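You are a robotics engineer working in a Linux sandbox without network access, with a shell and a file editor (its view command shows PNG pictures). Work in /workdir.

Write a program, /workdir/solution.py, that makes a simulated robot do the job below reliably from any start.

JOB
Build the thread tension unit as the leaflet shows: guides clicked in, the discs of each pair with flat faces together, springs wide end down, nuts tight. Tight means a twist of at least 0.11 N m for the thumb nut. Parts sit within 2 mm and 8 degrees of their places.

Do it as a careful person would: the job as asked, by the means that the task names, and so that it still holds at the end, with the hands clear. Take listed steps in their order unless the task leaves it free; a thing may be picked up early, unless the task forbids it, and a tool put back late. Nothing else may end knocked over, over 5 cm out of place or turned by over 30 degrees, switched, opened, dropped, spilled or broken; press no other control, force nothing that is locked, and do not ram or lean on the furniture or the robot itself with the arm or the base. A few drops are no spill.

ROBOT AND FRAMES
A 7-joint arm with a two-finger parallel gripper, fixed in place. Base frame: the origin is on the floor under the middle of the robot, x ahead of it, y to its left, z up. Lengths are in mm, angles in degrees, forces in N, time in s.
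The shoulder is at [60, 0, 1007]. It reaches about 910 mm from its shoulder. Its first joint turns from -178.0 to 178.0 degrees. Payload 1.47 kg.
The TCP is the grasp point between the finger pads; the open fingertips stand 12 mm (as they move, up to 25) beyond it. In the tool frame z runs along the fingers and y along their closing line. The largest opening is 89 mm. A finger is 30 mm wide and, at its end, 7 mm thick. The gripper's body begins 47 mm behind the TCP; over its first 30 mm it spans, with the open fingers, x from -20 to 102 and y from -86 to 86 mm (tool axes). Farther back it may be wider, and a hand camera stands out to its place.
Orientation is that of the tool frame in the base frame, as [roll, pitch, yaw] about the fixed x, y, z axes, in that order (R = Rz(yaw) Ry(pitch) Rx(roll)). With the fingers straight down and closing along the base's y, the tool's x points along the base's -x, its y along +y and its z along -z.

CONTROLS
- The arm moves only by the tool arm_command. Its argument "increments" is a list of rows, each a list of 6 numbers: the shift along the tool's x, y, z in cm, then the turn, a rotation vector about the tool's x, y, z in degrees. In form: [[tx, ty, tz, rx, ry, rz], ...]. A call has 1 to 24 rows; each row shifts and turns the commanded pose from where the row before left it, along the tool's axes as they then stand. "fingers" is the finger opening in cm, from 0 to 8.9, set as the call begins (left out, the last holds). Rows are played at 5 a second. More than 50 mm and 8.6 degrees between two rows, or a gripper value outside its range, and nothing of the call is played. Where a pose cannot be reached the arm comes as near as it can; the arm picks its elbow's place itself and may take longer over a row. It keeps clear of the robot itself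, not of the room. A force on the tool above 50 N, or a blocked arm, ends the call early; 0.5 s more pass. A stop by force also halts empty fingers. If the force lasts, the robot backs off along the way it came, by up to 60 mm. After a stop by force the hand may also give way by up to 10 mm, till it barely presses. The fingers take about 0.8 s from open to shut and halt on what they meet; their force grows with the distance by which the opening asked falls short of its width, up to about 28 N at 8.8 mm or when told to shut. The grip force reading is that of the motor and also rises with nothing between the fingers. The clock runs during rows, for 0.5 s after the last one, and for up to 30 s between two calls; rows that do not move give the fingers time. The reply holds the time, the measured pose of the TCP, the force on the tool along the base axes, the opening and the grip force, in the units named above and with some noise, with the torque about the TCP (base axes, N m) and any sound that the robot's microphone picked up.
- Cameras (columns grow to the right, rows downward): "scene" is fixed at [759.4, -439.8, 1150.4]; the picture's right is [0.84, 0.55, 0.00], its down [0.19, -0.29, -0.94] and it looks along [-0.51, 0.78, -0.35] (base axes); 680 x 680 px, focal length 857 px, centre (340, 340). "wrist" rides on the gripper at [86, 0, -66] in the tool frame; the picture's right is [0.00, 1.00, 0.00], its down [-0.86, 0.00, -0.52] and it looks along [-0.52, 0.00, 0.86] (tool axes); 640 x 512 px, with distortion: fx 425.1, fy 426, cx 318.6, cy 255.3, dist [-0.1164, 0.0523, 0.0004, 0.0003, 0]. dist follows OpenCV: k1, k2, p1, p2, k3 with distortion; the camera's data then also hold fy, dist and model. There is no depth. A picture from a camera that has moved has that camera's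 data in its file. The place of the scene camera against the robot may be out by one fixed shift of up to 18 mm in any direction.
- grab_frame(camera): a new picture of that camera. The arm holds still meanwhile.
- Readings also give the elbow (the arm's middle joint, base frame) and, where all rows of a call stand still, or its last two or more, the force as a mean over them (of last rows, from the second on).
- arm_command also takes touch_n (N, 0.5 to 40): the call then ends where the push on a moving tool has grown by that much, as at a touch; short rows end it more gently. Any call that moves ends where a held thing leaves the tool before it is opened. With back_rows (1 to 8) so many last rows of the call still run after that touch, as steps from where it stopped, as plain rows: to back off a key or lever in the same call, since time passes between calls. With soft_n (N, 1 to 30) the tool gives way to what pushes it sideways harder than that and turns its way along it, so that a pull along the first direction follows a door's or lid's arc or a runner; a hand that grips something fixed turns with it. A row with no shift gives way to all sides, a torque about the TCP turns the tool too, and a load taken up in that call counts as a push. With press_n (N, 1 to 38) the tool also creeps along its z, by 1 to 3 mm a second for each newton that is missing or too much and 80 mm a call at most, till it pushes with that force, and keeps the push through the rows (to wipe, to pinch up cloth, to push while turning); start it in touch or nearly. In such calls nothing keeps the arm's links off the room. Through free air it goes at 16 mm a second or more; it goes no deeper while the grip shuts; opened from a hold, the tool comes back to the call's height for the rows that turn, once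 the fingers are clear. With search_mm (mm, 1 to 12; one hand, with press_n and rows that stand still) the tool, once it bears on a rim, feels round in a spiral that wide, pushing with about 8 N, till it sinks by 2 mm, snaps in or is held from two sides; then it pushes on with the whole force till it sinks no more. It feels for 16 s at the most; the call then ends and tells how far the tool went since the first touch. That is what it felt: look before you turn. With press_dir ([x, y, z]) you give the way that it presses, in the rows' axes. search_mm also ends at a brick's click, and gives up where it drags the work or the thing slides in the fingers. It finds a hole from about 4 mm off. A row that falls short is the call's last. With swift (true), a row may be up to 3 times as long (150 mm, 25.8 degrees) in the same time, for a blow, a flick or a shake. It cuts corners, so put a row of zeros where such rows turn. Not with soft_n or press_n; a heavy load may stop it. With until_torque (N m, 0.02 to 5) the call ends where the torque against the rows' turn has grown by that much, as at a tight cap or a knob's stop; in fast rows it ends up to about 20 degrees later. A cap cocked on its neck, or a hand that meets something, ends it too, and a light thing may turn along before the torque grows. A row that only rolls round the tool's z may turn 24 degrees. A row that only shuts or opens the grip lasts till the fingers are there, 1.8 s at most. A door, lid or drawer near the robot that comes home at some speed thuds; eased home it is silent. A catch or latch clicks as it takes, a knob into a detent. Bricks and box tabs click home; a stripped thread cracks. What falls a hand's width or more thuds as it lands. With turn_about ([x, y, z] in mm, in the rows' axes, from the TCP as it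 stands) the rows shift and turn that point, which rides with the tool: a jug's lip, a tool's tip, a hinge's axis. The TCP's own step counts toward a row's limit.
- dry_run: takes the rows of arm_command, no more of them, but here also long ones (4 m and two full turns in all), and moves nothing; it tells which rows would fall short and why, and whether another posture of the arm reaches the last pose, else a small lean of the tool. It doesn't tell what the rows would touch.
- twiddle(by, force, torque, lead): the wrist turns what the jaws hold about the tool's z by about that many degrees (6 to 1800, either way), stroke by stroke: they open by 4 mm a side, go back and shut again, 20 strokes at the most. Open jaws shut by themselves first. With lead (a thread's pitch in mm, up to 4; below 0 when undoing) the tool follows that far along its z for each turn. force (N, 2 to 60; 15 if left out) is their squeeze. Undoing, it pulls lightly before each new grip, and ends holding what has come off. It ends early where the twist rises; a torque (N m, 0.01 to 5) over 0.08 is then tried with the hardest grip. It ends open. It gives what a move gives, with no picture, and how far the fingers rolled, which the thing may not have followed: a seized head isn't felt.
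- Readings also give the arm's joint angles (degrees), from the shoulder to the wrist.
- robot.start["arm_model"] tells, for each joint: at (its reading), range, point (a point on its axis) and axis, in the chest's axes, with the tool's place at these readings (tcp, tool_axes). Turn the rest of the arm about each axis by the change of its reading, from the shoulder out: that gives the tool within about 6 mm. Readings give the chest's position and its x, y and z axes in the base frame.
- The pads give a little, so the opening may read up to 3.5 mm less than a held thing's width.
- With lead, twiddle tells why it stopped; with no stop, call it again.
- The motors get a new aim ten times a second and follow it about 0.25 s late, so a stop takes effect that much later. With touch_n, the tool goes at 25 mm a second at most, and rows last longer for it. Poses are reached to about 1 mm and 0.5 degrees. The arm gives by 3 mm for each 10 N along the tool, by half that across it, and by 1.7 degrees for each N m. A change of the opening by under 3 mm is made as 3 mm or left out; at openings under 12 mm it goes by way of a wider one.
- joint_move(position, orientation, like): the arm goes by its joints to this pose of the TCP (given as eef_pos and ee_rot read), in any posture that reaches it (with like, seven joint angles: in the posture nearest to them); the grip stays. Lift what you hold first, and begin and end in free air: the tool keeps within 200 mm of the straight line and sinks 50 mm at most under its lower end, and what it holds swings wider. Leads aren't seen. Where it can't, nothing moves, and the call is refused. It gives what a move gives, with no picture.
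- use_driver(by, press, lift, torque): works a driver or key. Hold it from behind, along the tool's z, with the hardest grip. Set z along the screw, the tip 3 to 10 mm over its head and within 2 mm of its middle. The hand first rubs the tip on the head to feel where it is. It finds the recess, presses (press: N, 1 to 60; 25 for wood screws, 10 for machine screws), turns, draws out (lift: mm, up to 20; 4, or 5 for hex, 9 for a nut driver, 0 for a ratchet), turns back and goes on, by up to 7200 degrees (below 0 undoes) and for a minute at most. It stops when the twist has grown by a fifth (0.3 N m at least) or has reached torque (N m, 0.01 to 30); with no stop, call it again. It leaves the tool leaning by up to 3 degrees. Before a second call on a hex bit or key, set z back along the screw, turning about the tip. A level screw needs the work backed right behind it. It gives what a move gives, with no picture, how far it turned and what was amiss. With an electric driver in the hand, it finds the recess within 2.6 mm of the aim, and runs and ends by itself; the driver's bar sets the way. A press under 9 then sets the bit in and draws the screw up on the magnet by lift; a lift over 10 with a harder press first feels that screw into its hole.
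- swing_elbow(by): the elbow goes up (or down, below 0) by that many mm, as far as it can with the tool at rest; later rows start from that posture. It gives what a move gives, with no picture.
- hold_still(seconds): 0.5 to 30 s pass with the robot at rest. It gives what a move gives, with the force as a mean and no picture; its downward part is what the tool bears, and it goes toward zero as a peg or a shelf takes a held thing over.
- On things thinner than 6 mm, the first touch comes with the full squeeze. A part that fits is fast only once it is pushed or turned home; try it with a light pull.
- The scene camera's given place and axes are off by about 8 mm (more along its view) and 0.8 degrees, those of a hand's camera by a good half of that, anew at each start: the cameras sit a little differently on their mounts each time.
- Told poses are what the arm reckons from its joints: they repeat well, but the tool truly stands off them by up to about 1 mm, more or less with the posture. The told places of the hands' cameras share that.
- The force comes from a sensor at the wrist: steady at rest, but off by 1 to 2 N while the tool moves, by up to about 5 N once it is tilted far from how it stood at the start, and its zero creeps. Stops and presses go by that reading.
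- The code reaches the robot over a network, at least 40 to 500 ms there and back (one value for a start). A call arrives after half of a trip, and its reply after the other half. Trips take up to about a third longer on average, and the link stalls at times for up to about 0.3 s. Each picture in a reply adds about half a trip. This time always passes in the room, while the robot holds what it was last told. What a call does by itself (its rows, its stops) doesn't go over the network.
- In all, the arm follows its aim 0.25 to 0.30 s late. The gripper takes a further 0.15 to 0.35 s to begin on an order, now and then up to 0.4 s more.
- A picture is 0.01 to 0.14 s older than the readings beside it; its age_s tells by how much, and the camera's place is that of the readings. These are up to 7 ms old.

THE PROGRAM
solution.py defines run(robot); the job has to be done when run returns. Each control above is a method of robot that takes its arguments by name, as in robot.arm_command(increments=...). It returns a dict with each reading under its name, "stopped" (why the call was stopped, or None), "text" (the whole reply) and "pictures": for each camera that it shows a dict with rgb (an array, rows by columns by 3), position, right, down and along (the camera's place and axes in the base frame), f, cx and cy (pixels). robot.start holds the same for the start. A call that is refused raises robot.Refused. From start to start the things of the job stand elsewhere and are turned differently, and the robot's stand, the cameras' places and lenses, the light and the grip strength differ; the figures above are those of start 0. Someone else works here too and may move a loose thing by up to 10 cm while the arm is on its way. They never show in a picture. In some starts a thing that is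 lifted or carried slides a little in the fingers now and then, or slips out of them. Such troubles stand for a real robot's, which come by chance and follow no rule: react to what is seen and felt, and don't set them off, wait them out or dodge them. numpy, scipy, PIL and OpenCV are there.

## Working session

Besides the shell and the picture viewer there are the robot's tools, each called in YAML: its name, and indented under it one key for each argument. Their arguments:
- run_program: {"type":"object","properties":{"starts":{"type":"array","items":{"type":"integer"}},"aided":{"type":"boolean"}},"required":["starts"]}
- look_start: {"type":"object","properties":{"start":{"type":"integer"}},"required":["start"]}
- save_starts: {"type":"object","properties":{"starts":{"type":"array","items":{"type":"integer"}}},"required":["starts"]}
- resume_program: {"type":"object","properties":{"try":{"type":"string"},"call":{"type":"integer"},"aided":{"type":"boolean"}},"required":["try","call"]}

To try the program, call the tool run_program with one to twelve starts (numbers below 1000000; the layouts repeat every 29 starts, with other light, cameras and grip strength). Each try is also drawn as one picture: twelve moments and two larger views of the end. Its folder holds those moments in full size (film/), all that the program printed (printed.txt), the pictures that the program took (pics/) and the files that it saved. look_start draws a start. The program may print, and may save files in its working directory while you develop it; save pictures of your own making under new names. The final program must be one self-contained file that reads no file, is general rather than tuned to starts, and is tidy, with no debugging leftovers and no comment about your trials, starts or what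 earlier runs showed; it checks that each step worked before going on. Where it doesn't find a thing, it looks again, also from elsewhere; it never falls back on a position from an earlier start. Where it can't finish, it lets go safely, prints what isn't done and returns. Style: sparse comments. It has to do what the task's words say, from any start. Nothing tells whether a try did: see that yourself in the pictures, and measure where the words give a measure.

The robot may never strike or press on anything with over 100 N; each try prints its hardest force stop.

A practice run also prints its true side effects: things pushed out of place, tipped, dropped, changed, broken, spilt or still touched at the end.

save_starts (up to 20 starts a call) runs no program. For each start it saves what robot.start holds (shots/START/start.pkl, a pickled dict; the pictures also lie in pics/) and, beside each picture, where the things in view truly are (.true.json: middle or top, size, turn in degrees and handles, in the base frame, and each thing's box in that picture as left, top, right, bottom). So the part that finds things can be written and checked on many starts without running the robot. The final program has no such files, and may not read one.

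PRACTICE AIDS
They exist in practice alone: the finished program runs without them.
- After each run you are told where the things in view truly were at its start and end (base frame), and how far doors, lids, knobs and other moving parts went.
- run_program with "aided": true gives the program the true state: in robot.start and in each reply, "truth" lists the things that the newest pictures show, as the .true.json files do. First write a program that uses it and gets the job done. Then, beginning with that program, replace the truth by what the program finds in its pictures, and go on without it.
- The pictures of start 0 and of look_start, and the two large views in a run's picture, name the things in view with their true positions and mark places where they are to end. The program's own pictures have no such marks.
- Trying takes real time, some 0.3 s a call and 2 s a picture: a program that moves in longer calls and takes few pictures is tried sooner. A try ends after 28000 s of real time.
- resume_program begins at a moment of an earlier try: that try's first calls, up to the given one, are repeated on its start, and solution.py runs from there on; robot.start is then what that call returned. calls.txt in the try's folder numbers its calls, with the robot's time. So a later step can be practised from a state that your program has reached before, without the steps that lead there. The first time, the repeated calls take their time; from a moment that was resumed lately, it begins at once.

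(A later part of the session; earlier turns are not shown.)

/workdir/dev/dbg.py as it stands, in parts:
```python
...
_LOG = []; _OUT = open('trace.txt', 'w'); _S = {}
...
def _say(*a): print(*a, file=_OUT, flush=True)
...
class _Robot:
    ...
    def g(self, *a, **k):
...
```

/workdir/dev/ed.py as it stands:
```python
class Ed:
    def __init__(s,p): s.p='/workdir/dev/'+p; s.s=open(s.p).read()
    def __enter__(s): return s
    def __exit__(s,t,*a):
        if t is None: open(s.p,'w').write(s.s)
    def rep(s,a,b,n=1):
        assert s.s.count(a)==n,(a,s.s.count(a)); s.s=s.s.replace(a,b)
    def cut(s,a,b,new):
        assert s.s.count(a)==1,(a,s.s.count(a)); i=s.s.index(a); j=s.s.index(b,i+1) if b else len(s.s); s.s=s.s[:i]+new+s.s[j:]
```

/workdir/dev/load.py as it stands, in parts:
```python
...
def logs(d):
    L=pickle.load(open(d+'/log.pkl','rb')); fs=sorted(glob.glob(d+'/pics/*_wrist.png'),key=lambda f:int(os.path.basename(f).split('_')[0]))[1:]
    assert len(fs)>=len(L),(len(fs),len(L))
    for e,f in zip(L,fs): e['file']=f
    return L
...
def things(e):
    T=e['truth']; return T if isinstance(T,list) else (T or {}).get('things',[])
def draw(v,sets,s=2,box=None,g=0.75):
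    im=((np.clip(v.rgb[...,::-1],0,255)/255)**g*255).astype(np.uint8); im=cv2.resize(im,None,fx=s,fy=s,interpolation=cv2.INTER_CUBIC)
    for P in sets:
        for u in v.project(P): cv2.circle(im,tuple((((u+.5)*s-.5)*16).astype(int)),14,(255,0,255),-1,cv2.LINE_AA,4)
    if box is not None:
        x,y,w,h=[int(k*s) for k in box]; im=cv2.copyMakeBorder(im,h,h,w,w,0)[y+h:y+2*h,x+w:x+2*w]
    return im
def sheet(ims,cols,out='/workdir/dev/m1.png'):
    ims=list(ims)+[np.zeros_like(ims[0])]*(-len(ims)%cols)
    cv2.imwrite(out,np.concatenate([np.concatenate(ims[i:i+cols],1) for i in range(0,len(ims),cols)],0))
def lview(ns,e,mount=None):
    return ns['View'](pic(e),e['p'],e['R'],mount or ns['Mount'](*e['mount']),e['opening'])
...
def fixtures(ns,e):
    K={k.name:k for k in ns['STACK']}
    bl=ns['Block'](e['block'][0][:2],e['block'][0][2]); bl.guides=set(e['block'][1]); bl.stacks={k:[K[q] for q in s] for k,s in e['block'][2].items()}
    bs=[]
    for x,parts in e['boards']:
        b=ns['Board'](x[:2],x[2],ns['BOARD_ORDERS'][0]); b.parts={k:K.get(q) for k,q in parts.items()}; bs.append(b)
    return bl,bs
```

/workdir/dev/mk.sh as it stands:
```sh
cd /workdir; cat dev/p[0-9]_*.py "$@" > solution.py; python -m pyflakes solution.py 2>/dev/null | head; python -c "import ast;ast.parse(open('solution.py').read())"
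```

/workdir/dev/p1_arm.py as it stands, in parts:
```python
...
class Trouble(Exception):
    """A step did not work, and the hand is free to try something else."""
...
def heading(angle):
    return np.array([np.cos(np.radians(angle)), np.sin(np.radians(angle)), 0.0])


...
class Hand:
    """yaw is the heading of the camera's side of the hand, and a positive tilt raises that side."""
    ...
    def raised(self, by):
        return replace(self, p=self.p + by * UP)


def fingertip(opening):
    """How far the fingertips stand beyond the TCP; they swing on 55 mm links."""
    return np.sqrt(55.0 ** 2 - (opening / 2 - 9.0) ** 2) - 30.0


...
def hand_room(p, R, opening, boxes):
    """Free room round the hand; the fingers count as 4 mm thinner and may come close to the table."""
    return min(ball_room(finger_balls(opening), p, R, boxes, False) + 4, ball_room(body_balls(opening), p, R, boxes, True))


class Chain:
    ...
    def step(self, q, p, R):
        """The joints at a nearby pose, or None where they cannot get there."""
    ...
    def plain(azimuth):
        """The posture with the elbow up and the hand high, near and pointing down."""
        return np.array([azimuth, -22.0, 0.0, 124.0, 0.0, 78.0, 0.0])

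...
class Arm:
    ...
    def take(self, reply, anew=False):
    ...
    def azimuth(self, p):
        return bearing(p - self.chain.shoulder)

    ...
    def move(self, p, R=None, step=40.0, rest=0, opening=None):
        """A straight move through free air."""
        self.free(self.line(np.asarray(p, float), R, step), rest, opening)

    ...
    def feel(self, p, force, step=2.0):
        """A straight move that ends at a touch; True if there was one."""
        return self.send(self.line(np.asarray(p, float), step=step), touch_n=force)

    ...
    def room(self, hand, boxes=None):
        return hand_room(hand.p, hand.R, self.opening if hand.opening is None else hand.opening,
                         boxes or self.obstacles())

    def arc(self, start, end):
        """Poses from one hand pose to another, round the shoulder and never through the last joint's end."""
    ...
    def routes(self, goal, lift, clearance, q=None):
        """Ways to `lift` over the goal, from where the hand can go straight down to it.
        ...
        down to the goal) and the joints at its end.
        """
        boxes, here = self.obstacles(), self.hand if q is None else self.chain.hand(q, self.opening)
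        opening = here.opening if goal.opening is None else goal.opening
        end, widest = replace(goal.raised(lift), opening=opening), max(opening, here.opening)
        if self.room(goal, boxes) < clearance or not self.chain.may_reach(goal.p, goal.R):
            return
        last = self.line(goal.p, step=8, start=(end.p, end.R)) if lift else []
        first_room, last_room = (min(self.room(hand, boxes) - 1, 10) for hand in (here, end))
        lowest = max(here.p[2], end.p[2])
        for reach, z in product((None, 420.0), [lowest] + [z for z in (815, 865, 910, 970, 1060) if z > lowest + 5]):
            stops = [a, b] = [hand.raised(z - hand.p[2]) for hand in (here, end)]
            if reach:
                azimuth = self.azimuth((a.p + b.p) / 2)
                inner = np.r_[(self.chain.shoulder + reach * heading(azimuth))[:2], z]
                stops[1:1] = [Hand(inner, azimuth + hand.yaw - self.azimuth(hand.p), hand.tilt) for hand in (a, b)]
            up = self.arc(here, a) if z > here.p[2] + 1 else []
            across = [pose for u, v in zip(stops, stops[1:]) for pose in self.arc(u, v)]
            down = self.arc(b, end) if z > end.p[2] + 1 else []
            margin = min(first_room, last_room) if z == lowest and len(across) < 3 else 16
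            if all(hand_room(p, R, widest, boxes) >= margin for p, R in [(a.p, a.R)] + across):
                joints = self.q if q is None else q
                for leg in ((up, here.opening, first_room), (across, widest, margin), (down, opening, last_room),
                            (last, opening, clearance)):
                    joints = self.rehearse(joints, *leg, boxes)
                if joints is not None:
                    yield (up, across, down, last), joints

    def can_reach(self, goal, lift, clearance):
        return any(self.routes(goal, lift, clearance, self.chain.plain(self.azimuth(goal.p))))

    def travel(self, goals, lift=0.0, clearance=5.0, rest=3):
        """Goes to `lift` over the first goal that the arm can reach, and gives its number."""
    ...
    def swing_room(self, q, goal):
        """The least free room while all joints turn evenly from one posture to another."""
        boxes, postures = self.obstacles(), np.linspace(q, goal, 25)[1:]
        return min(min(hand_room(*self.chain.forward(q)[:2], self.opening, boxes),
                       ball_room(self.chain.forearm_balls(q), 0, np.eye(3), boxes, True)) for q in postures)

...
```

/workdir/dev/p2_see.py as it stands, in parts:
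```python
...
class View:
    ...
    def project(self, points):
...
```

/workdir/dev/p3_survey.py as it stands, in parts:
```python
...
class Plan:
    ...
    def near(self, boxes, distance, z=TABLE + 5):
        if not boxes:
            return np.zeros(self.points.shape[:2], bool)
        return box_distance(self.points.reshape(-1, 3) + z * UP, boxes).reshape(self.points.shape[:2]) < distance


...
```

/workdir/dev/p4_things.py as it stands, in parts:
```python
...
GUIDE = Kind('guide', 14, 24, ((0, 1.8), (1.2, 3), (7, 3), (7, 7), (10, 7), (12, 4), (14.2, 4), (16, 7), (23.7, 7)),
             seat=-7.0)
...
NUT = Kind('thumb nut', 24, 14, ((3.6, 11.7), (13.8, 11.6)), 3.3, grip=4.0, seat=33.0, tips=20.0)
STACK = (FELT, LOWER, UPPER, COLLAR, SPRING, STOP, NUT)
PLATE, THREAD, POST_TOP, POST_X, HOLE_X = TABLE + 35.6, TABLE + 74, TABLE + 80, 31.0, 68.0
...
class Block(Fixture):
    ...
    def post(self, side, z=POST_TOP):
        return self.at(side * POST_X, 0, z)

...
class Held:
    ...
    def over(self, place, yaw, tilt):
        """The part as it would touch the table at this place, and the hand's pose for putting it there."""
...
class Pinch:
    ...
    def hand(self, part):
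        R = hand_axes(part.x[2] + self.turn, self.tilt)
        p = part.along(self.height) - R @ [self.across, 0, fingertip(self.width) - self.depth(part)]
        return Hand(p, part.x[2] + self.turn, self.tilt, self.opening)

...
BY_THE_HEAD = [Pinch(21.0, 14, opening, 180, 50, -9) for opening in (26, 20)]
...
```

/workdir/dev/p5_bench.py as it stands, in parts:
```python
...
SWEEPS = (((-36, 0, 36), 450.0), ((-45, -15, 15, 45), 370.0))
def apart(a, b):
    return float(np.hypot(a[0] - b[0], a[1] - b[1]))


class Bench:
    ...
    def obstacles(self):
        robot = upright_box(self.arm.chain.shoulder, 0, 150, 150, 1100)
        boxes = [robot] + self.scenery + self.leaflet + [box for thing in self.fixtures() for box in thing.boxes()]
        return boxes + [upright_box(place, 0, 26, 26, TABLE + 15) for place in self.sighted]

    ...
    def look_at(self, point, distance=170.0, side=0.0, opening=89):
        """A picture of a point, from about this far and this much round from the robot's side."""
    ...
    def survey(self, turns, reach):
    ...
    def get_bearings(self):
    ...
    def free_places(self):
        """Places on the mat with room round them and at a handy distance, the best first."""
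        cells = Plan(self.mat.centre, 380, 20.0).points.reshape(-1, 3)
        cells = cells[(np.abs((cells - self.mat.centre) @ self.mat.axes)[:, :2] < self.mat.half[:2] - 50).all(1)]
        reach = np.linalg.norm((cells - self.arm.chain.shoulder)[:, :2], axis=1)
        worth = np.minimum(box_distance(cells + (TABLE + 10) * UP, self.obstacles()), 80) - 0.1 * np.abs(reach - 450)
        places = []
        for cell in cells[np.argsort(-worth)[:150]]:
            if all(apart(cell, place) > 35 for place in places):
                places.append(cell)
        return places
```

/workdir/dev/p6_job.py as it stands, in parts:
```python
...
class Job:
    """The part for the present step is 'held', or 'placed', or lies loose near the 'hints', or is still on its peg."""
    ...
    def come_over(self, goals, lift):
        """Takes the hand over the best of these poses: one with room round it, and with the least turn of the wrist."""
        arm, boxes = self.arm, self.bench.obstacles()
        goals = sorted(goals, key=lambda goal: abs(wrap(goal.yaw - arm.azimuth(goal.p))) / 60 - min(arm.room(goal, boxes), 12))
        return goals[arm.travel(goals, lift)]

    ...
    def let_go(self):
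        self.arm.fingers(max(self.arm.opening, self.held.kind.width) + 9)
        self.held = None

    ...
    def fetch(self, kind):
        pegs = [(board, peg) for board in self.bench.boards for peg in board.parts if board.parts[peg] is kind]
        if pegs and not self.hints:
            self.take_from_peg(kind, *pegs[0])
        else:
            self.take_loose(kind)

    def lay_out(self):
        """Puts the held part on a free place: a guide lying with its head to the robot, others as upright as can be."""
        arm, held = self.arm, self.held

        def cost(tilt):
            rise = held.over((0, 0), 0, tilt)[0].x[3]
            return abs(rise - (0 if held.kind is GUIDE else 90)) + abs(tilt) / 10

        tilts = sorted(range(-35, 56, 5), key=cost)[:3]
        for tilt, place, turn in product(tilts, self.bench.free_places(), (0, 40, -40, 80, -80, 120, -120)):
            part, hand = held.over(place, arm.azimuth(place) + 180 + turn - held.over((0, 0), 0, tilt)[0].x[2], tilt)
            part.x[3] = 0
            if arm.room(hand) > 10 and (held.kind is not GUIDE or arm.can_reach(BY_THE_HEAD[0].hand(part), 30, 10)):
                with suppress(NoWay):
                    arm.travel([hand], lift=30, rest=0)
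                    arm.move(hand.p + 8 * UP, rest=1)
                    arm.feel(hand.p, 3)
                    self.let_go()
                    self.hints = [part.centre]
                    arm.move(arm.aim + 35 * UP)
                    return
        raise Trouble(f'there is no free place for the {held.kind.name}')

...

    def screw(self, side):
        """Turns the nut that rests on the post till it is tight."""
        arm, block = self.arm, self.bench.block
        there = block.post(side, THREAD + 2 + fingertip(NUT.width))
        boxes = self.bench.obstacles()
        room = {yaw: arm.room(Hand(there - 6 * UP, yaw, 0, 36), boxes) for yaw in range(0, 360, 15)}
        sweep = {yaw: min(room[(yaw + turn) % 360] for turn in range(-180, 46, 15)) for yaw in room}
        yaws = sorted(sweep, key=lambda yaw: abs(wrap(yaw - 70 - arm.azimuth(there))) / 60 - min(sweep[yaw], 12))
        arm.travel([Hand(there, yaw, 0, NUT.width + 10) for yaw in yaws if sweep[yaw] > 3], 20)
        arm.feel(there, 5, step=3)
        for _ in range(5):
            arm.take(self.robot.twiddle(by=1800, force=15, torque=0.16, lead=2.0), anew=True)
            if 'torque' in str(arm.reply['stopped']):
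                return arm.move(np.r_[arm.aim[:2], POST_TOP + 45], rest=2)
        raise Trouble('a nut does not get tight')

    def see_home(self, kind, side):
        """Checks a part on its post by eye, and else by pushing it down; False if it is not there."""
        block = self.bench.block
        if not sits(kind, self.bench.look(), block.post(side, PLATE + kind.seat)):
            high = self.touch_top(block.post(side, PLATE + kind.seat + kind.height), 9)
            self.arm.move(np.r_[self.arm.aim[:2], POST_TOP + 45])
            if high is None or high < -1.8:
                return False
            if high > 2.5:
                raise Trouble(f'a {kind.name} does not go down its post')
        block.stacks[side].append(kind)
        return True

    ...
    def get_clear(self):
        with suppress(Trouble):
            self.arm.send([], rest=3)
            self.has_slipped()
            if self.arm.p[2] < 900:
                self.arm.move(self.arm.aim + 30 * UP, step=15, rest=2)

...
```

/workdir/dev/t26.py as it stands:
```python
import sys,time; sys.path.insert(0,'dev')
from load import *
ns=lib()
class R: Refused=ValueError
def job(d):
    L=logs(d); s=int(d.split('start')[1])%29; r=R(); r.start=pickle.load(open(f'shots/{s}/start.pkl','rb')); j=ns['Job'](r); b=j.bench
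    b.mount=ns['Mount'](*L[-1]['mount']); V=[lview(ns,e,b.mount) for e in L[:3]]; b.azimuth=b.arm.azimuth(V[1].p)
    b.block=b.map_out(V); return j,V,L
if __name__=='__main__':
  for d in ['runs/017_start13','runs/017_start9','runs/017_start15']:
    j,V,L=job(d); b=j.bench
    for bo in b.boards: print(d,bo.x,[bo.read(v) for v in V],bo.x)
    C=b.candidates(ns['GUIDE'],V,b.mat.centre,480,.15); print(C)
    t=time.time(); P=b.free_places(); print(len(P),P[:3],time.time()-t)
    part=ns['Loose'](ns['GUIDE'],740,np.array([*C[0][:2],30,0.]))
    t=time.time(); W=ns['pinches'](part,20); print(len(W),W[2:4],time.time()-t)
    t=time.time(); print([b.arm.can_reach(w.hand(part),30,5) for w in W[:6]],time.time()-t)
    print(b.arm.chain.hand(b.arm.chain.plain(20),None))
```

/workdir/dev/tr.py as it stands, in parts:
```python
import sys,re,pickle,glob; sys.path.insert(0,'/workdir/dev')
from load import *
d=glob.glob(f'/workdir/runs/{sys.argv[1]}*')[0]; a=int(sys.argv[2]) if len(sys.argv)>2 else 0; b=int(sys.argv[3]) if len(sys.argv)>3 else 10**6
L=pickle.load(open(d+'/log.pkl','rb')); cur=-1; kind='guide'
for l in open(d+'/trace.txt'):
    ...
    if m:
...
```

```bash
cd /workdir; python dev/an.py 020 20; grep -h -B2 "twi" runs/020_start*/trace.txt | grep "twi\|J7" | sed 's/F \[[^]]*\]//; s/the twist at the wrist rose to the torque asked for/TQ/' | cut -c1-150
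```

```text
##### 020_start13
  guide 1 43 | pic14 TROUBLE travel there is no clear way for the arm
  guide 1 43 | pic15 NOTE lay_out
  guide 1 43 | pic16 TROUBLE travel there is no clear way for the arm
  guide 1 43 | pic17 NOTE lay_out
  guide 1 43 | pic18 TROUBLE travel there is no clear way for the arm
  guide 1 43 | pic19 NOTE lay_out
  guide -1 142 | pic23 TROUBLE travel there is no clear way for the arm
  guide -1 142 | pic24 NOTE lay_out
  guide -1 142 | pic25 TROUBLE travel there is no clear way for the arm
  guide -1 142 | pic26 NOTE lay_out
  guide -1 142 | pic27 TROUBLE travel there is no clear way for the arm
  guide -1 142 | pic28 NOTE lay_out
  guide -1 142 | pic29 TROUBLE travel there is no clear way for the arm
  guide -1 142 | pic30 NOTE lay_out
##### 020_start25
  guide 1 43 | pic13 TROUBLE travel there is no clear way for the arm
  guide 1 43 | pic14 NOTE lay_out
  guide 1 43 | pic16 REFUSED joint_move it found no way there; nothing moved
##### 020_start9
  guide -1 73 | pic15 survey
  brass collar -1 274 | pic45 fit measure [-3.41 0.93] 0.97 37
  #527 arm {'touch_n': 5} [422.0, 26.0, 840.6]  w 32.3   J7 -60.1
  #528 twi {'by': 1800} [421.3, 26.0, 837.4]  w 34.4  {'fingers rolled': 1120.0, 'strokes': 7, 'J7': 150.0}
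  #529 twi {'by': 1800} [421.7, 25.8, 834.1]  w 34.4  {'fingers rolled': 900.0, 'strokes': 6, 'J7': 149.6}
  #530 twi {'by': 1800} [422.2, 26.2, 834.0]  w 34.4 TQ {'fingers rolled': 124.0, 'strokes': 3, 'J7': 58.2}
  #554 arm {'touch_n': 5} [362.3, 41.0, 840.4]  w 33.2   J7 -61.9
  #555 twi {'by': 1800} [361.8, 41.1, 838.1]  w 34.4  {'fingers rolled': 1170.0, 'strokes': 7, 'J7': 175.5}
  #556 twi {'by': 1800} [362.0, 40.6, 836.0]  w 34.4  {'fingers rolled': 720.0, 'strokes': 5, 'J7': 151.9}
  #557 twi {'by': 1800} [361.6, 41.3, 835.8]  w 34.4 TQ {'fingers rolled': 268.0, 'strokes': 4, 'J7': 16.8}
  #395 arm {'touch_n': 5} [278.5, -326.3, 840.4]  w 33.2   J7 -72.3
  #396 twi {'by': 1800} [278.9, -326.4, 836.6]  w 35.2  {'fingers rolled': 1130.0, 'strokes': 7, 'J7': 159.4}
  #397 twi {'by': 1800} [278.9, -325.8, 834.4]  w 34.5  {'fingers rolled': 890.0, 'strokes': 6, 'J7': 151.6}
  #398 twi {'by': 1800} [279.2, -325.9, 833.7]  w 34.5 TQ {'fingers rolled': 134.0, 'strokes': 3, 'J7': 52.3}
  #420 arm {'touch_n': 5} [310.6, -379.3, 839.8]  w 33.2   J7 -74.6
  #421 twi {'by': 1800} [310.2, -379.3, 834.8]  w 35.2  {'fingers rolled': 1170.0, 'strokes': 7, 'J7': 175.6}
  #422 twi {'by': 1800} [310.6, -380.0, 831.1]  w 34.0  {'fingers rolled': 900.0, 'strokes': 6, 'J7': 175.6}
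  #423 twi {'by': 1800} [310.4, -379.7, 830.9]  w 34.0 TQ {'fingers rolled': 84.0, 'strokes': 3, 'J7': 94.3}
  #389 arm {'touch_n': 5} [325.2, -113.2, 840.7]  w 33.3   J7 -49.9
  #390 twi {'by': 1800} [324.5, -113.1, 836.4]  w 36.7  {'fingers rolled': 1170.0, 'strokes': 7, 'J7': 175.3}
  #391 twi {'by': 1800} [324.8, -113.4, 832.4]  w 35.6  {'fingers rolled': 900.0, 'strokes': 6, 'J7': 175.7}
  #392 twi {'by': 1800} [324.4, -113.1, 831.9]  w 36.1 TQ {'fingers rolled': 86.0, 'strokes': 3, 'J7': 52.2}
  #415 arm {'touch_n': 5} [382.6, -134.9, 840.1]  w 33.3   J7 -66.9
  #416 twi {'by': 1800} [382.5, -135.5, 836.4]  w 36.7  {'fingers rolled': 1130.0, 'strokes': 7, 'J7': 160.7}
  #417 twi {'by': 1800} [382.4, -135.3, 832.5]  w 35.6  {'fingers rolled': 900.0, 'strokes': 6, 'J7': 162.1}
  #418 twi {'by': 1800} [382.6, -134.9, 832.0]  w 35.3 TQ {'fingers rolled': 139.0, 'strokes': 3, 'J7': 86.5}
```

```bash
cd /workdir && python dev/tr.py 020_start13 13 21 | cut -c1-230; python dev/tr.py 020_start25 15 17 | cut -c1-200
```

```text
#46 pic13 look_at<search_near [471.8 90. 807.6] [12. 25.] w 88.8 t 58 q [9. 3. -2.] | true [502, 162, 747] tilt 90 tool [15.0, -63.7, 74.1]
#49 pic14 look_at<search_near [459.1 142.3 808.8] [20. 25.] w 88.8 t 60 q [12. 2. -2.] | true [502, 162, 747] tilt 90 tool [16.5, -3.6, 75.9]
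 fit recognise [499.68 162.17 252.38 -0.63] 0.89 145
 TROUBLE travel there is no clear way for the arm
#54 pic15 take_loose<fetch [498.4 159.6 796.2] [73. 1.] w 26.0 t 66 q [12. -4. -50.] | true [502, 162, 747] tilt 90 tool [2.9, 2.9, 49.2]
 fit take_loose [500.58 162.31 252.48 -0.] 0.85 145
 #56 arm {'touch_n': 4} [499.2, 160.2, 766.5] F [0.1, 0.1, 0.5] w 26.0
 held guide [2.23 0. 19.72] -89.5 13.7
 NOTE lay_out
 #63 arm {'touch_n': 3} [447.3, 150.3, 767.1] F [0.2, -0.5, 0.1] w 13.7
 #69 arm {} [413.2, 136.1, 808.2] F [0.24, -0.38, 0.35] w 88.8
#70 pic16 look_at<search_near [413.2 136.1 808.2] [21. 25.] w 88.8 t 85 q [2. -21. 16.] | true [450, 149, 747] tilt 90 tool [9.5, 1.4, 71.9]
 fit recognise [447.7 148.45 161.67 -0.] 0.9 161
 TROUBLE travel there is no clear way for the arm
#74 pic17 take_loose<fetch [445.3 148.8 796.2] [-18. -0.] w 26.0 t 89 q [14. -2. 41.] | true [450, 149, 747] tilt 90 tool [4.5, -1.1, 49.2]
 fit take_loose [448.82 147.85 161.6 -0.] 0.95 145
 #76 arm {'touch_n': 4} [446.9, 148.0, 766.1] F [0.3, -0.4, 0.4] w 26.0
 held guide [1.9 -0. 19.2] -90.1 14.1
 NOTE lay_out
 #83 arm {'touch_n': 3} [448.0, 150.3, 766.6] F [0.3, -0.4, 0.3] w 14.1
 #89 arm {} [413.1, 136.0, 807.3] F [0.31, -0.02, 0.33] w 88.8
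#90 pic18 look_at<search_near [413.1 136. 807.3] [21. 25.] w 88.8 t 106 q [-0. -20. 15.] | true [456, 164, 747] tilt 90 tool [19.5, -10.3, 76.0]
 fit recognise [453.52 163.57 160.81 -0.08] 0.9 161
 TROUBLE travel there is no clear way for the arm
#94 pic19 take_loose<fetch [450.5 164.3 796.7] [-19. -0.] w 26.5 t 110 q [23. -6. 46.] | true [456, 164, 747] tilt 90 tool [5.5, -1.3, 49.7]
 fit take_loose [454.28 163.33 160.9 -0.] 0.94 145
 #96 arm {'touch_n': 4} [452.3, 164.0, 765.2] F [0.1, -0.5, -0.1] w 26.5
 held guide [2.48 0. 19.39] -90.2 14.1
 NOTE lay_out
 #103 arm {'touch_n': 3} [447.2, 150.6, 766.7] F [0.3, -0.2, 0.4] w 14.1
 #109 arm {} [413.2, 136.1, 807.4] F [0.17, -0.2, 0.37] w 88.8
#110 pic20 look_at<search_near [413.2 136.1 807.4] [21. 25.] w 88.8 t 127 q [2. -12. 9.] | true [450, 148, 747] tilt 90 tool [9.3, 2.2, 71.1]
 fit recognise [448.19 148.06 161.45 0.07] 0.9 161
 #113 joint_move [22. -22. 0. 124. 0. 78. -0.]
#117 pic21 take_loose<fetch [428.4 155. 798.8] [-18. 50.] w 26.5 t 137 q [42. -104. 150.] | true [450, 148, 747] tilt 90 tool [-24.9, -0.3, 50.8]
 fit take_loose [448.15 148.45 161.38 -0.] 0.82 152
 #119 arm {'touch_n': 4} [429.3, 154.9, 767.6] F [0.5, -0.1, 0.8] w 26.5
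 held guide [-3.01 0. 28.67] -40.2 13.7
#69 pic15 look_at<search_near [380.2 -253.5 822.6] [-39. 25.] w 88.5 t 100 q [18. 14. -10.] | true [425, -277, 747] tilt 90 tool [13.2, -9.6, 89.5]
 fit recognise [425.68 -277.33 100.91 0.] 0.86 161
#74 pic16 take_loose<fetch [421.1 -257.7 798.6] [-79. 50.] w 26.0 t 106 q [112. 16. 68.] | true [425, -277, 747] tilt 90 tool [-26.7, -0.2, 48.3]
 fit take_loose [425.35 -277.74 101.2 0.] 0.85 154
 #76 arm {'touch_n': 4} [421.2, -257.4, 768.5] F [0.1, -0.3, -0.5] w 26.0
 held guide [-3.14 -0. 29.81] -40.1 14.0
 REFUSED joint_move it found no way there; nothing moved
#85 pic17 line_up<set_in_hole [280.5 -287.8 838.8] [15. -40.] w 14.0 t 123 q [38. -38. -26.] | true [259, -293, 818] tilt 0 tool [-3.6, -0.6, 30.1]
 fit refit [294.79 -353.08 120.8 0.15] 0.93 131
 fit measure [0.02 0.88] 0.7 93
 #87 arm {'touch_n': 4} [281.1, -288.6, 806.0] F [0.2, -0.1, 0.0] w 14.0
 lowered [280.83 -289.08 808.53] 2.5
 #93 arm {} [259.7, -295.1, 852.6] F [0.0, 0.0, -0.07] w 0.0
 #94 arm {'touch_n': 4} [260.3, -294.4, 818.7] F [-0.1, 0.1, 0.6] w 0.0 TOUCH
 top 1.7
 #95 arm {'press_n': 15} [260.6, -294.8, 817.4] F [-2.53, 5.05, 14.02] w 0.0 {'heard': 'snap'}
 #97 arm {'touch_n': 4} [260.3, -294.5, 817.6] F [0.0, 0.4, 1.1] w 0.0 TOUCH
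== fit ['guide', -1] call 98
```

```bash
cd /workdir && cat > dev/t29.py <<'E'
import sys; sys.path.insert(0,'dev')
from t26 import *
r=R(); r.start=pickle.load(open('shots/13/start.pkl','rb')); j=ns['Job'](r); a=j.arm; print(a.chain.limits.tolist())
T=range(-180,180,20); print('   ',*[f'{t:4d}' for t in T])
for rad in range(280,700,40):
    row=[]
    for t in T:
        part=ns['Loose'](ns['GUIDE'],740,np.array([60+rad,0,180+t,0.])); g=ns['BY_THE_HEAD'][0].hand(part)
        o=next(a.routes(g,30,10,a.chain.plain(a.azimuth(g.p))),None)
        row.append('   .' if o is None else f'{np.minimum(o[1]-a.chain.limits[:,0],a.chain.limits[:,1]-o[1]).min():4.0f}')
    print(rad,*row)
E
python dev/t29.py
```

```text
[[-175.0, 175.0], [-116.0, 118.0], [-175.0, 175.0], [-3.0, 181.0], [-175.0, 175.0], [-95.0, 178.0], [-175.0, 175.0]]
    -180 -160 -140 -120 -100  -80  -60  -40  -20    0   20   40   60   80  100  120  140  160
280    .    .    .   35   36   24   11    .    .    .    .    .   11   24   36   35    .    .
320    .    .    .    .   39   30   16    .    .    .    .    .   16   30   39    .    .    .
360    .    .    .    .    9   37   23    .    .    .    .    .   23   37    9    .    .    .
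400    .    .    .    .    9   14   31   17    .    .    .   17   31   14    9    .    .    .
440    .    .    .    9   14   18   23   26   18   18   18   26   23   18   14    9    .    .
480    .    .    .   14   19   23   26   28   25   25   25   28   26   23   19   14    .    .
520    .    .    .   20   24   28   30   33   33   31   33   33   30   28   24   20    .    .
560    .    .    .    .   30   33   34   35   39   39   39   35   34   33   30    .    .    .
600    .    .    .    .   37   38   39   38   35   47   35   38   39   38   37    .    .    .
640    .    .    .    .    .   44   44   42   35   55   35   42   44   44    .    .    .    .
680    .    .    .    .    .   51   50   48   36   62   36   48   50   51    .    .    .    .
```

```bash
cd /workdir && cat >> dev/t26.py <<'E'
def state(d,i):
    j,V,L=job(d); b=j.bench; e=L[i]; b.block,b.boards=fixtures(ns,e); b.sighted=list(L[i+1]['sighted']) if i+1<len(L) else []
    b.block.x=e['block'][0].copy()
    for bo,(x,_) in zip(b.boards,e['boards']): bo.x=x.copy()
    a=b.arm; a.p=a.aim=e['p']; a.R=a.aim_axes=e['R']; a.q=e['q']; a.opening=e['opening']; a.playable=lambda poses:True
    return j,L
E
sed -i "s/b=ns\['Board'\](x\[:2\],x\[2\],ns\['BOARD_ORDERS'\]\[0\])/b=ns['Board'](x[:2],x[2])/" dev/load.py
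cat > dev/t30.py <<'E'
import sys; sys.path.insert(0,'dev')
from t26 import *
for i,x in ((16,[447.7,148.45,161.67,0]),(18,[453.52,163.57,160.81,0]),(20,[448.19,148.06,161.45,0])):
    j,L=state('runs/020_start13',i); a=j.arm; part=ns['Loose'](ns['GUIDE'],740,np.array(x)); g=ns['BY_THE_HEAD'][0].hand(part)
    print(i,a.q,j.bench.sighted,'room',a.room(g),'here',[q for _,q in a.routes(g,30,5)][:1],'plain',[q for _,q in a.routes(g,30,5,a.chain.plain(a.azimuth(g.p)))])
    own=a.azimuth(a.aim); here=a.hand; near=a.chain.hand(a.chain.plain(own),None); replace=ns['replace']
    for stop in [replace(here,p=near.p),near]+[here.raised(z-here.p[2]) for z in (1000,950,900,860)]:
        print('   ',[(q.round(),round(a.swing_room(q,a.chain.plain(a.azimuth(g.p))))) for _,q in a.routes(replace(stop,opening=None),0,20)][:1])
E
python dev/t30.py
```

```text
16 [ 13.9  -4.3   1.5 166.5 -20.8  -7.5  15.6] [array([ 489.81, -274.01,    0.  ])] room 31.771922814279378 here [] plain [array([-59.06, -60.49, 106.37, 161.01, -25.18, -16.6 , 108.79]), array([-58.89, -63.2 , 103.08, 159.44, -38.94, -17.64, 120.96])]
    []
    []
    []
    []
    []
    []
18 [ 15.5  -4.   -0.2 166.7 -20.2  -8.3  15. ] [array([ 489.81, -274.01,    0.  ])] room 22.99155366623709 here [] plain [array([-59.51, -59.47, 105.3 , 157.19, -32.86, -12.46, 115.56]), array([-59.87, -61.33, 102.21, 154.85, -49.42, -13.19, 130.2 ])]
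    []
    []
    []
    []
    []
    []
20 [ 15.7  -4.3   2.  167.  -12.1  -7.9   8.8] [array([ 489.81, -274.01,    0.  ])] room 31.771922814279378 here [] plain [array([-59.17, -60.43, 106.31, 160.86, -25.48, -16.36, 109.09]), array([-59.02, -63.11, 103.02, 159.26, -39.39, -17.4 , 121.39])]
    []
    []
    []
    []
    []
    [(array([ 34., -18., -18., 166., -24.,   8.,  17.]), 38)]
```

```bash
cd /workdir && python - <<'E'
import sys; sys.path.insert(0,'/workdir/dev')
from ed import Ed
with Ed('p1_arm.py') as e:
    e.cut("        first_room, last_room = (min(self.room(hand, boxes) - 1, 10)","            if all(hand_room(p, R, widest, boxes)",'''        rooms = [self.room(hand, boxes) - 1 for hand in (here, end)]
        first_room, last_room = np.minimum(rooms, 10)
        lowest = max(here.p[2], end.p[2])
        levels = [lowest] + [z for z in (815, 865, 910, 970, 1060) if z > lowest + 5]
        for reach, z in [*product((None, 420.0), levels), (None, None)]:
            stops = [a, b] = [hand.raised(z - hand.p[2]) if z else hand for hand in (here, end)]
            if reach:
                azimuth = self.azimuth((a.p + b.p) / 2)
                inner = np.r_[(self.chain.shoulder + reach * heading(azimuth))[:2], z]
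                stops[1:1] = [Hand(inner, azimuth + hand.yaw - self.azimuth(hand.p), hand.tilt) for hand in (a, b)]
            up = self.arc(here, a) if a.p[2] > here.p[2] + 1 else []
            across = [pose for u, v in zip(stops, stops[1:]) for pose in self.arc(u, v)]
            down = self.arc(b, end) if b.p[2] > end.p[2] + 1 else []
            margin = min(first_room, last_room) if z == lowest and len(across) < 3 else 16
''')
    e.rep('''        rooms = [self.room(hand, boxes) - 1 for hand in (here, end)]
        first_room, last_room = np.minimum(rooms, 10)
''','''        first_room, last_room = (min(self.room(hand, boxes) - 1, 10) for hand in (here, end))
''')
with Ed('p5_bench.py') as e:
    e.rep("0.1 * np.abs(reach - 450)","0.15 * np.abs(reach - 500)")
with Ed('p6_job.py') as e:
    e.cut("        tilts = sorted(range(-35, 56, 5)","                with suppress(NoWay):\n                    arm.travel([hand]",'''        def handy(part):
            part.x[3] = 0
            return all(arm.can_reach(BY_THE_HEAD[0].hand(replace(part, x=part.x + [0, 0, off, 0])), 30, 15)
                       for off in (-10, 10))

        tilts = sorted(range(-35, 56, 5), key=cost)[:3]
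        for tilt, place, turn in product(tilts, self.bench.free_places(), (0, 35, -35, 65, -65, 90, -90)):
            part, hand = held.over(place, arm.azimuth(place) + 180 + turn - held.over((0, 0), 0, tilt)[0].x[2], tilt)
            if arm.room(hand) > 10 and (held.kind is not GUIDE or handy(part)):
''')
    e.cut("    def screw(self, side):","    def see_home",'''    def screw(self, side):
        """Turns the nut that rests on the post till it is tight, in short strokes where the wrist has little room."""
        arm = self.arm
        there = self.bench.block.post(side, THREAD + 2 + fingertip(NUT.width))
        hands = {yaw: Hand(there, yaw, 0, NUT.width + 10) for yaw in range(0, 360, 15)}
        free = {yaw for yaw, hand in hands.items() if arm.room(hand.raised(-6)) > 3}
        start = self.come_over([hands[yaw] for yaw in free if all((yaw + turn) % 360 in free
                                                                  for turn in range(-75, 46, 15))], 20)
        arm.feel(there, 5, step=3)
        stroke = 1800 if len(free) == len(hands) else 60
        for _ in range(9000 // stroke):
            arm.take(self.robot.twiddle(by=stroke, force=15, torque=0.16, lead=2.0), anew=True)
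            if 'torque' in str(arm.reply['stopped']):
                return arm.move(np.r_[arm.aim[:2], POST_TOP + 45], rest=2)
            if stroke < 360:
                arm.move(np.r_[there[:2], arm.p[2]], start.R)
        raise Trouble('a nut does not get tight')

''')
E
python dev/t30.py | cut -c1-200 | head -8
cat > dev/x_drop.py <<'E'


def _build(self):
    _S['job'] = self; b, arm = self.bench, self.arm; b.get_bearings(); rng = np.random.default_rng(int(b.block.x[0]))
    for kind in STACK * 2:
        try:
            self.fetch(kind); a = arm.p.copy(); f = rng.uniform(0.1, 0.9); p = a + (b.block.middle - a) * f + np.r_[rng.uniform(-15, 15, 2), 0]
            arm.travel([Hand(np.r_[p[:2], z], arm.hand.yaw, 0) for z in (860, 880)], rest=0)
            self.let_go(); _say('dropped', kind.name, arm.p); spot = arm.p
            v = b.look_at(np.r_[spot[:2], 747], 230)
        except Trouble: self.get_clear()
    b.survey(*SWEEPS[1]); seen = []
    for e in _LOG[-4:]:
        T = e['truth']; T = T if isinstance(T, list) else T['things']
        for t in T:
            if t['name'] not in ('peg board', 'tension block', 'thread guide') and 'leaflet' not in t['name'] and all(apart(t['centre'], s) > 5 for s in seen): seen.append(t['centre'])
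    for c in seen:
        with suppress(Trouble): b.look_at(np.array(c, float))
    self.steps = []
Job.build = _build
E
sh dev/mk.sh dev/dbg.py dev/x_drop.py
```

```text
16 [ 13.9  -4.3   1.5 166.5 -20.8  -7.5  15.6] [array([ 489.81, -274.01,    0.  ])] room 31.771922814279378 here [] plain [array([-59.06, -60.49, 106.37, 161.01, -25.18, -16.6 , 108.79]), array([-58.8
    []
    []
    []
    []
    []
    []
18 [ 15.5  -4.   -0.2 166.7 -20.2  -8.3  15. ] [array([ 489.81, -274.01,    0.  ])] room 22.99155366623709 here [] plain [array([-59.51, -59.47, 105.3 , 157.19, -32.86, -12.46, 115.56]), array([-59.87
```

run_program:
  starts: [17,18]
  aided: true

```text
start 17: the program ran to its end; ended at 358 s after 347 calls; force stops 0; side effects: none; picture: runs/021_start17/film.png
truly, at the start (base frame, mm): tension block middle [508.0, -66.0, 780.0], turned -66.0 degrees; felt washer middle [489.0, 203.0, 763.0], turned 107.0 degrees; tension disc middle [448.0, 132.0, 760.0], turned 107.0 degrees; tension disc middle [415.0, 237.0, 763.0], turned 107.0 degrees; brass collar middle [505.0, 150.0, 763.0], turned 107.0 degrees; cone spring middle [464.0, 80.0, 768.0], turned 107.0 degrees; stop washer middle [472.0, 255.0, 763.0], turned 107.0 degrees; felt washer middle [450.0, -271.0, 763.0], turned 103.0 degrees; tension disc middle [497.0, -204.0, 760.0], turned 103.0 degrees; tension disc middle [521.0, -311.0, 763.0], turned 103.0 degrees; brass collar middle [438.0, -217.0, 763.0], turned 103.0 degrees; cone spring middle [462.0, -324.0, 768.0], turned 103.0 degrees; stop washer middle [475.0, -378.0, 763.0], turned 103.0 degrees; thumb nut middle [431.0, 185.0, 768.0], turned 107.0 degrees; thread guide middle [587.0, 172.0, 747.0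], turned 1.0 degrees; thumb nut middle [509.0, -257.0, 768.0], turned 103.0 degrees
truly, at the end (base frame, mm): tension block middle [508.0, -66.0, 780.0], turned -66.0 degrees; felt washer middle [484.0, 144.0, 754.0], turned 107.0 degrees; tension disc middle [464.0, 119.0, 754.0], turned 107.0 degrees; tension disc middle [466.0, 91.0, 765.0], turned 138.0 degrees; brass collar middle [495.0, -2.0, 778.0], turned 107.0 degrees; cone spring middle [465.0, 78.0, 768.0], turned 106.0 degrees; stop washer middle [509.0, -17.0, 778.0], turned 107.0 degrees; tension disc middle [481.0, -164.0, 744.0], turned 98.0 degrees; tension disc middle [552.0, -244.0, 742.0], turned 153.0 degrees; brass collar middle [443.0, -118.0, 742.0], turned -11.0 degrees; cone spring middle [425.0, -157.0, 747.0], turned -68.0 degrees; stop washer middle [479.0, -130.0, 742.0], turned 172.0 degrees; thumb nut middle [457.0, 109.0, 763.0], turned -87.0 degrees; thread guide middle [587.0, 172.0, 747.0], turned 1.0 degrees; thumb nut middle [499.0, -156.0, 754.0], turned -116.0 degrees; thread guide middle [603.0, -260.0, 747.0], turned 81.0 degrees

start 18: the program ran to its end; ended at 394 s after 358 calls; force stops 0; side effects: none; picture: runs/021_start18/film.png
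truly, at the start (base frame, mm): tension block middle [375.0, 300.0, 780.0], turned -123.0 degrees; felt washer middle [229.0, 467.0, 763.0], turned 133.0 degrees; tension disc middle [223.0, 386.0, 760.0], turned 133.0 degrees; tension disc middle [148.0, 467.0, 763.0], turned 133.0 degrees; brass collar middle [267.0, 427.0, 763.0], turned 133.0 degrees; cone spring middle [260.0, 346.0, 768.0], turned 133.0 degrees; stop washer middle [191.0, 508.0, 763.0], turned 133.0 degrees; felt washer middle [451.0, 97.0, 763.0], turned 137.0 degrees; tension disc middle [451.0, 179.0, 760.0], turned 137.0 degrees; tension disc middle [532.0, 104.0, 763.0], turned 137.0 degrees; brass collar middle [410.0, 135.0, 763.0], turned 137.0 degrees; cone spring middle [491.0, 60.0, 768.0], turned 137.0 degrees; stop washer middle [532.0, 23.0, 763.0], turned 137.0 degrees; thumb nut middle [185.0, 426.0, 768.0], turned 133.0 degrees; thread guide middle [330.0, 487.0, 747.0], turned -102.0 degrees; thumb nut middle [491.0, 142.0, 768.0], turned 137.0 degrees
truly, at the end (base frame, mm): tension block middle [375.0, 300.0, 780.0], turned -123.0 degrees; felt washer middle [298.0, 368.0, 754.0], turned 143.0 degrees; tension disc middle [257.0, 372.0, 754.0], turned 133.0 degrees; tension disc middle [203.0, 466.0, 754.0], turned 169.0 degrees; brass collar middle [314.0, 335.0, 742.0], turned 149.0 degrees; cone spring middle [357.0, 310.0, 783.0], turned -180.0 degrees; stop washer middle [257.0, 395.0, 754.0], turned -56.0 degrees; felt washer middle [421.0, 180.0, 754.0], turned 128.0 degrees; tension disc middle [443.0, 199.0, 754.0], turned 138.0 degrees; tension disc middle [372.0, 287.0, 778.0], turned 94.0 degrees; brass collar middle [389.0, 86.0, 742.0], turned 103.0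 degrees; stop washer middle [404.0, 241.0, 742.0], turned 158.0 degrees; thumb nut middle [170.0, 408.0, 759.0], turned 42.0 degrees; thread guide middle [330.0, 487.0, 747.0], turned -102.0 degrees; thumb nut middle [598.0, 289.0, 747.0], turned 153.0 degrees; thread guide middle [676.0, 193.0, 747.0], turned -61.0 degrees
```

```bash
cd /workdir; cat > dev/t31.py <<'E'
import sys; sys.path.insert(0,'dev')
from t26 import *
def strays(d):
    L=logs(d); last=max(i for i,e in enumerate(L) if e['name'].startswith('survey')); out=[]
    for i in range(last+1,len(L)):
        e=L[i]; v=lview(ns,e); T=[t for t in things(e) if t['name'] not in ('peg board','tension block','thread guide') and 'leaflet' not in t['name']]
        t=min(T,key=lambda t:np.linalg.norm(v.project(np.array(t['centre'],float))-[318,234])); out.append((i,v,t))
    return L,out
if __name__=='__main__':
  ims=[]
  for d in ('runs/021_start17','runs/021_start18'):
    L,S=strays(d)
    for i,v,t in S:
        u=v.project(np.array(t['centre'],float)); im=draw(v,[],1.5,(u[0]-60,u[1]-60,120,120),g=.9)
        cv2.putText(im,f"{i} {t['name'].split()[-1][:6]} {t['tilt']} z{t['centre'][2]:.0f}",(2,13),0,.45,(0,255,255),1); ims.append(im)
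  sheet(ims,7)
E
python dev/t31.py
cat > dev/t30.py <<'E'
import sys; sys.path.insert(0,'dev')
from t26 import *
j,L=state('runs/020_start13',16); a=j.arm; here=a.hand; near=a.chain.hand(a.chain.plain(a.azimuth(a.aim)),None); q=a.q; B=a.obstacles()
for p,Rr in a.arc(here,near):
    q=a.chain.step(q,p,Rr); print(p,round(ns['hand_room'](p,Rr,89,B)),q)
    if q is None: break
print(a.swing_room(a.q,a.chain.plain(20)))
E
python dev/t30.py
```

```text
[411.27 135.38 849.51] 61 None
37.019403475432426
```

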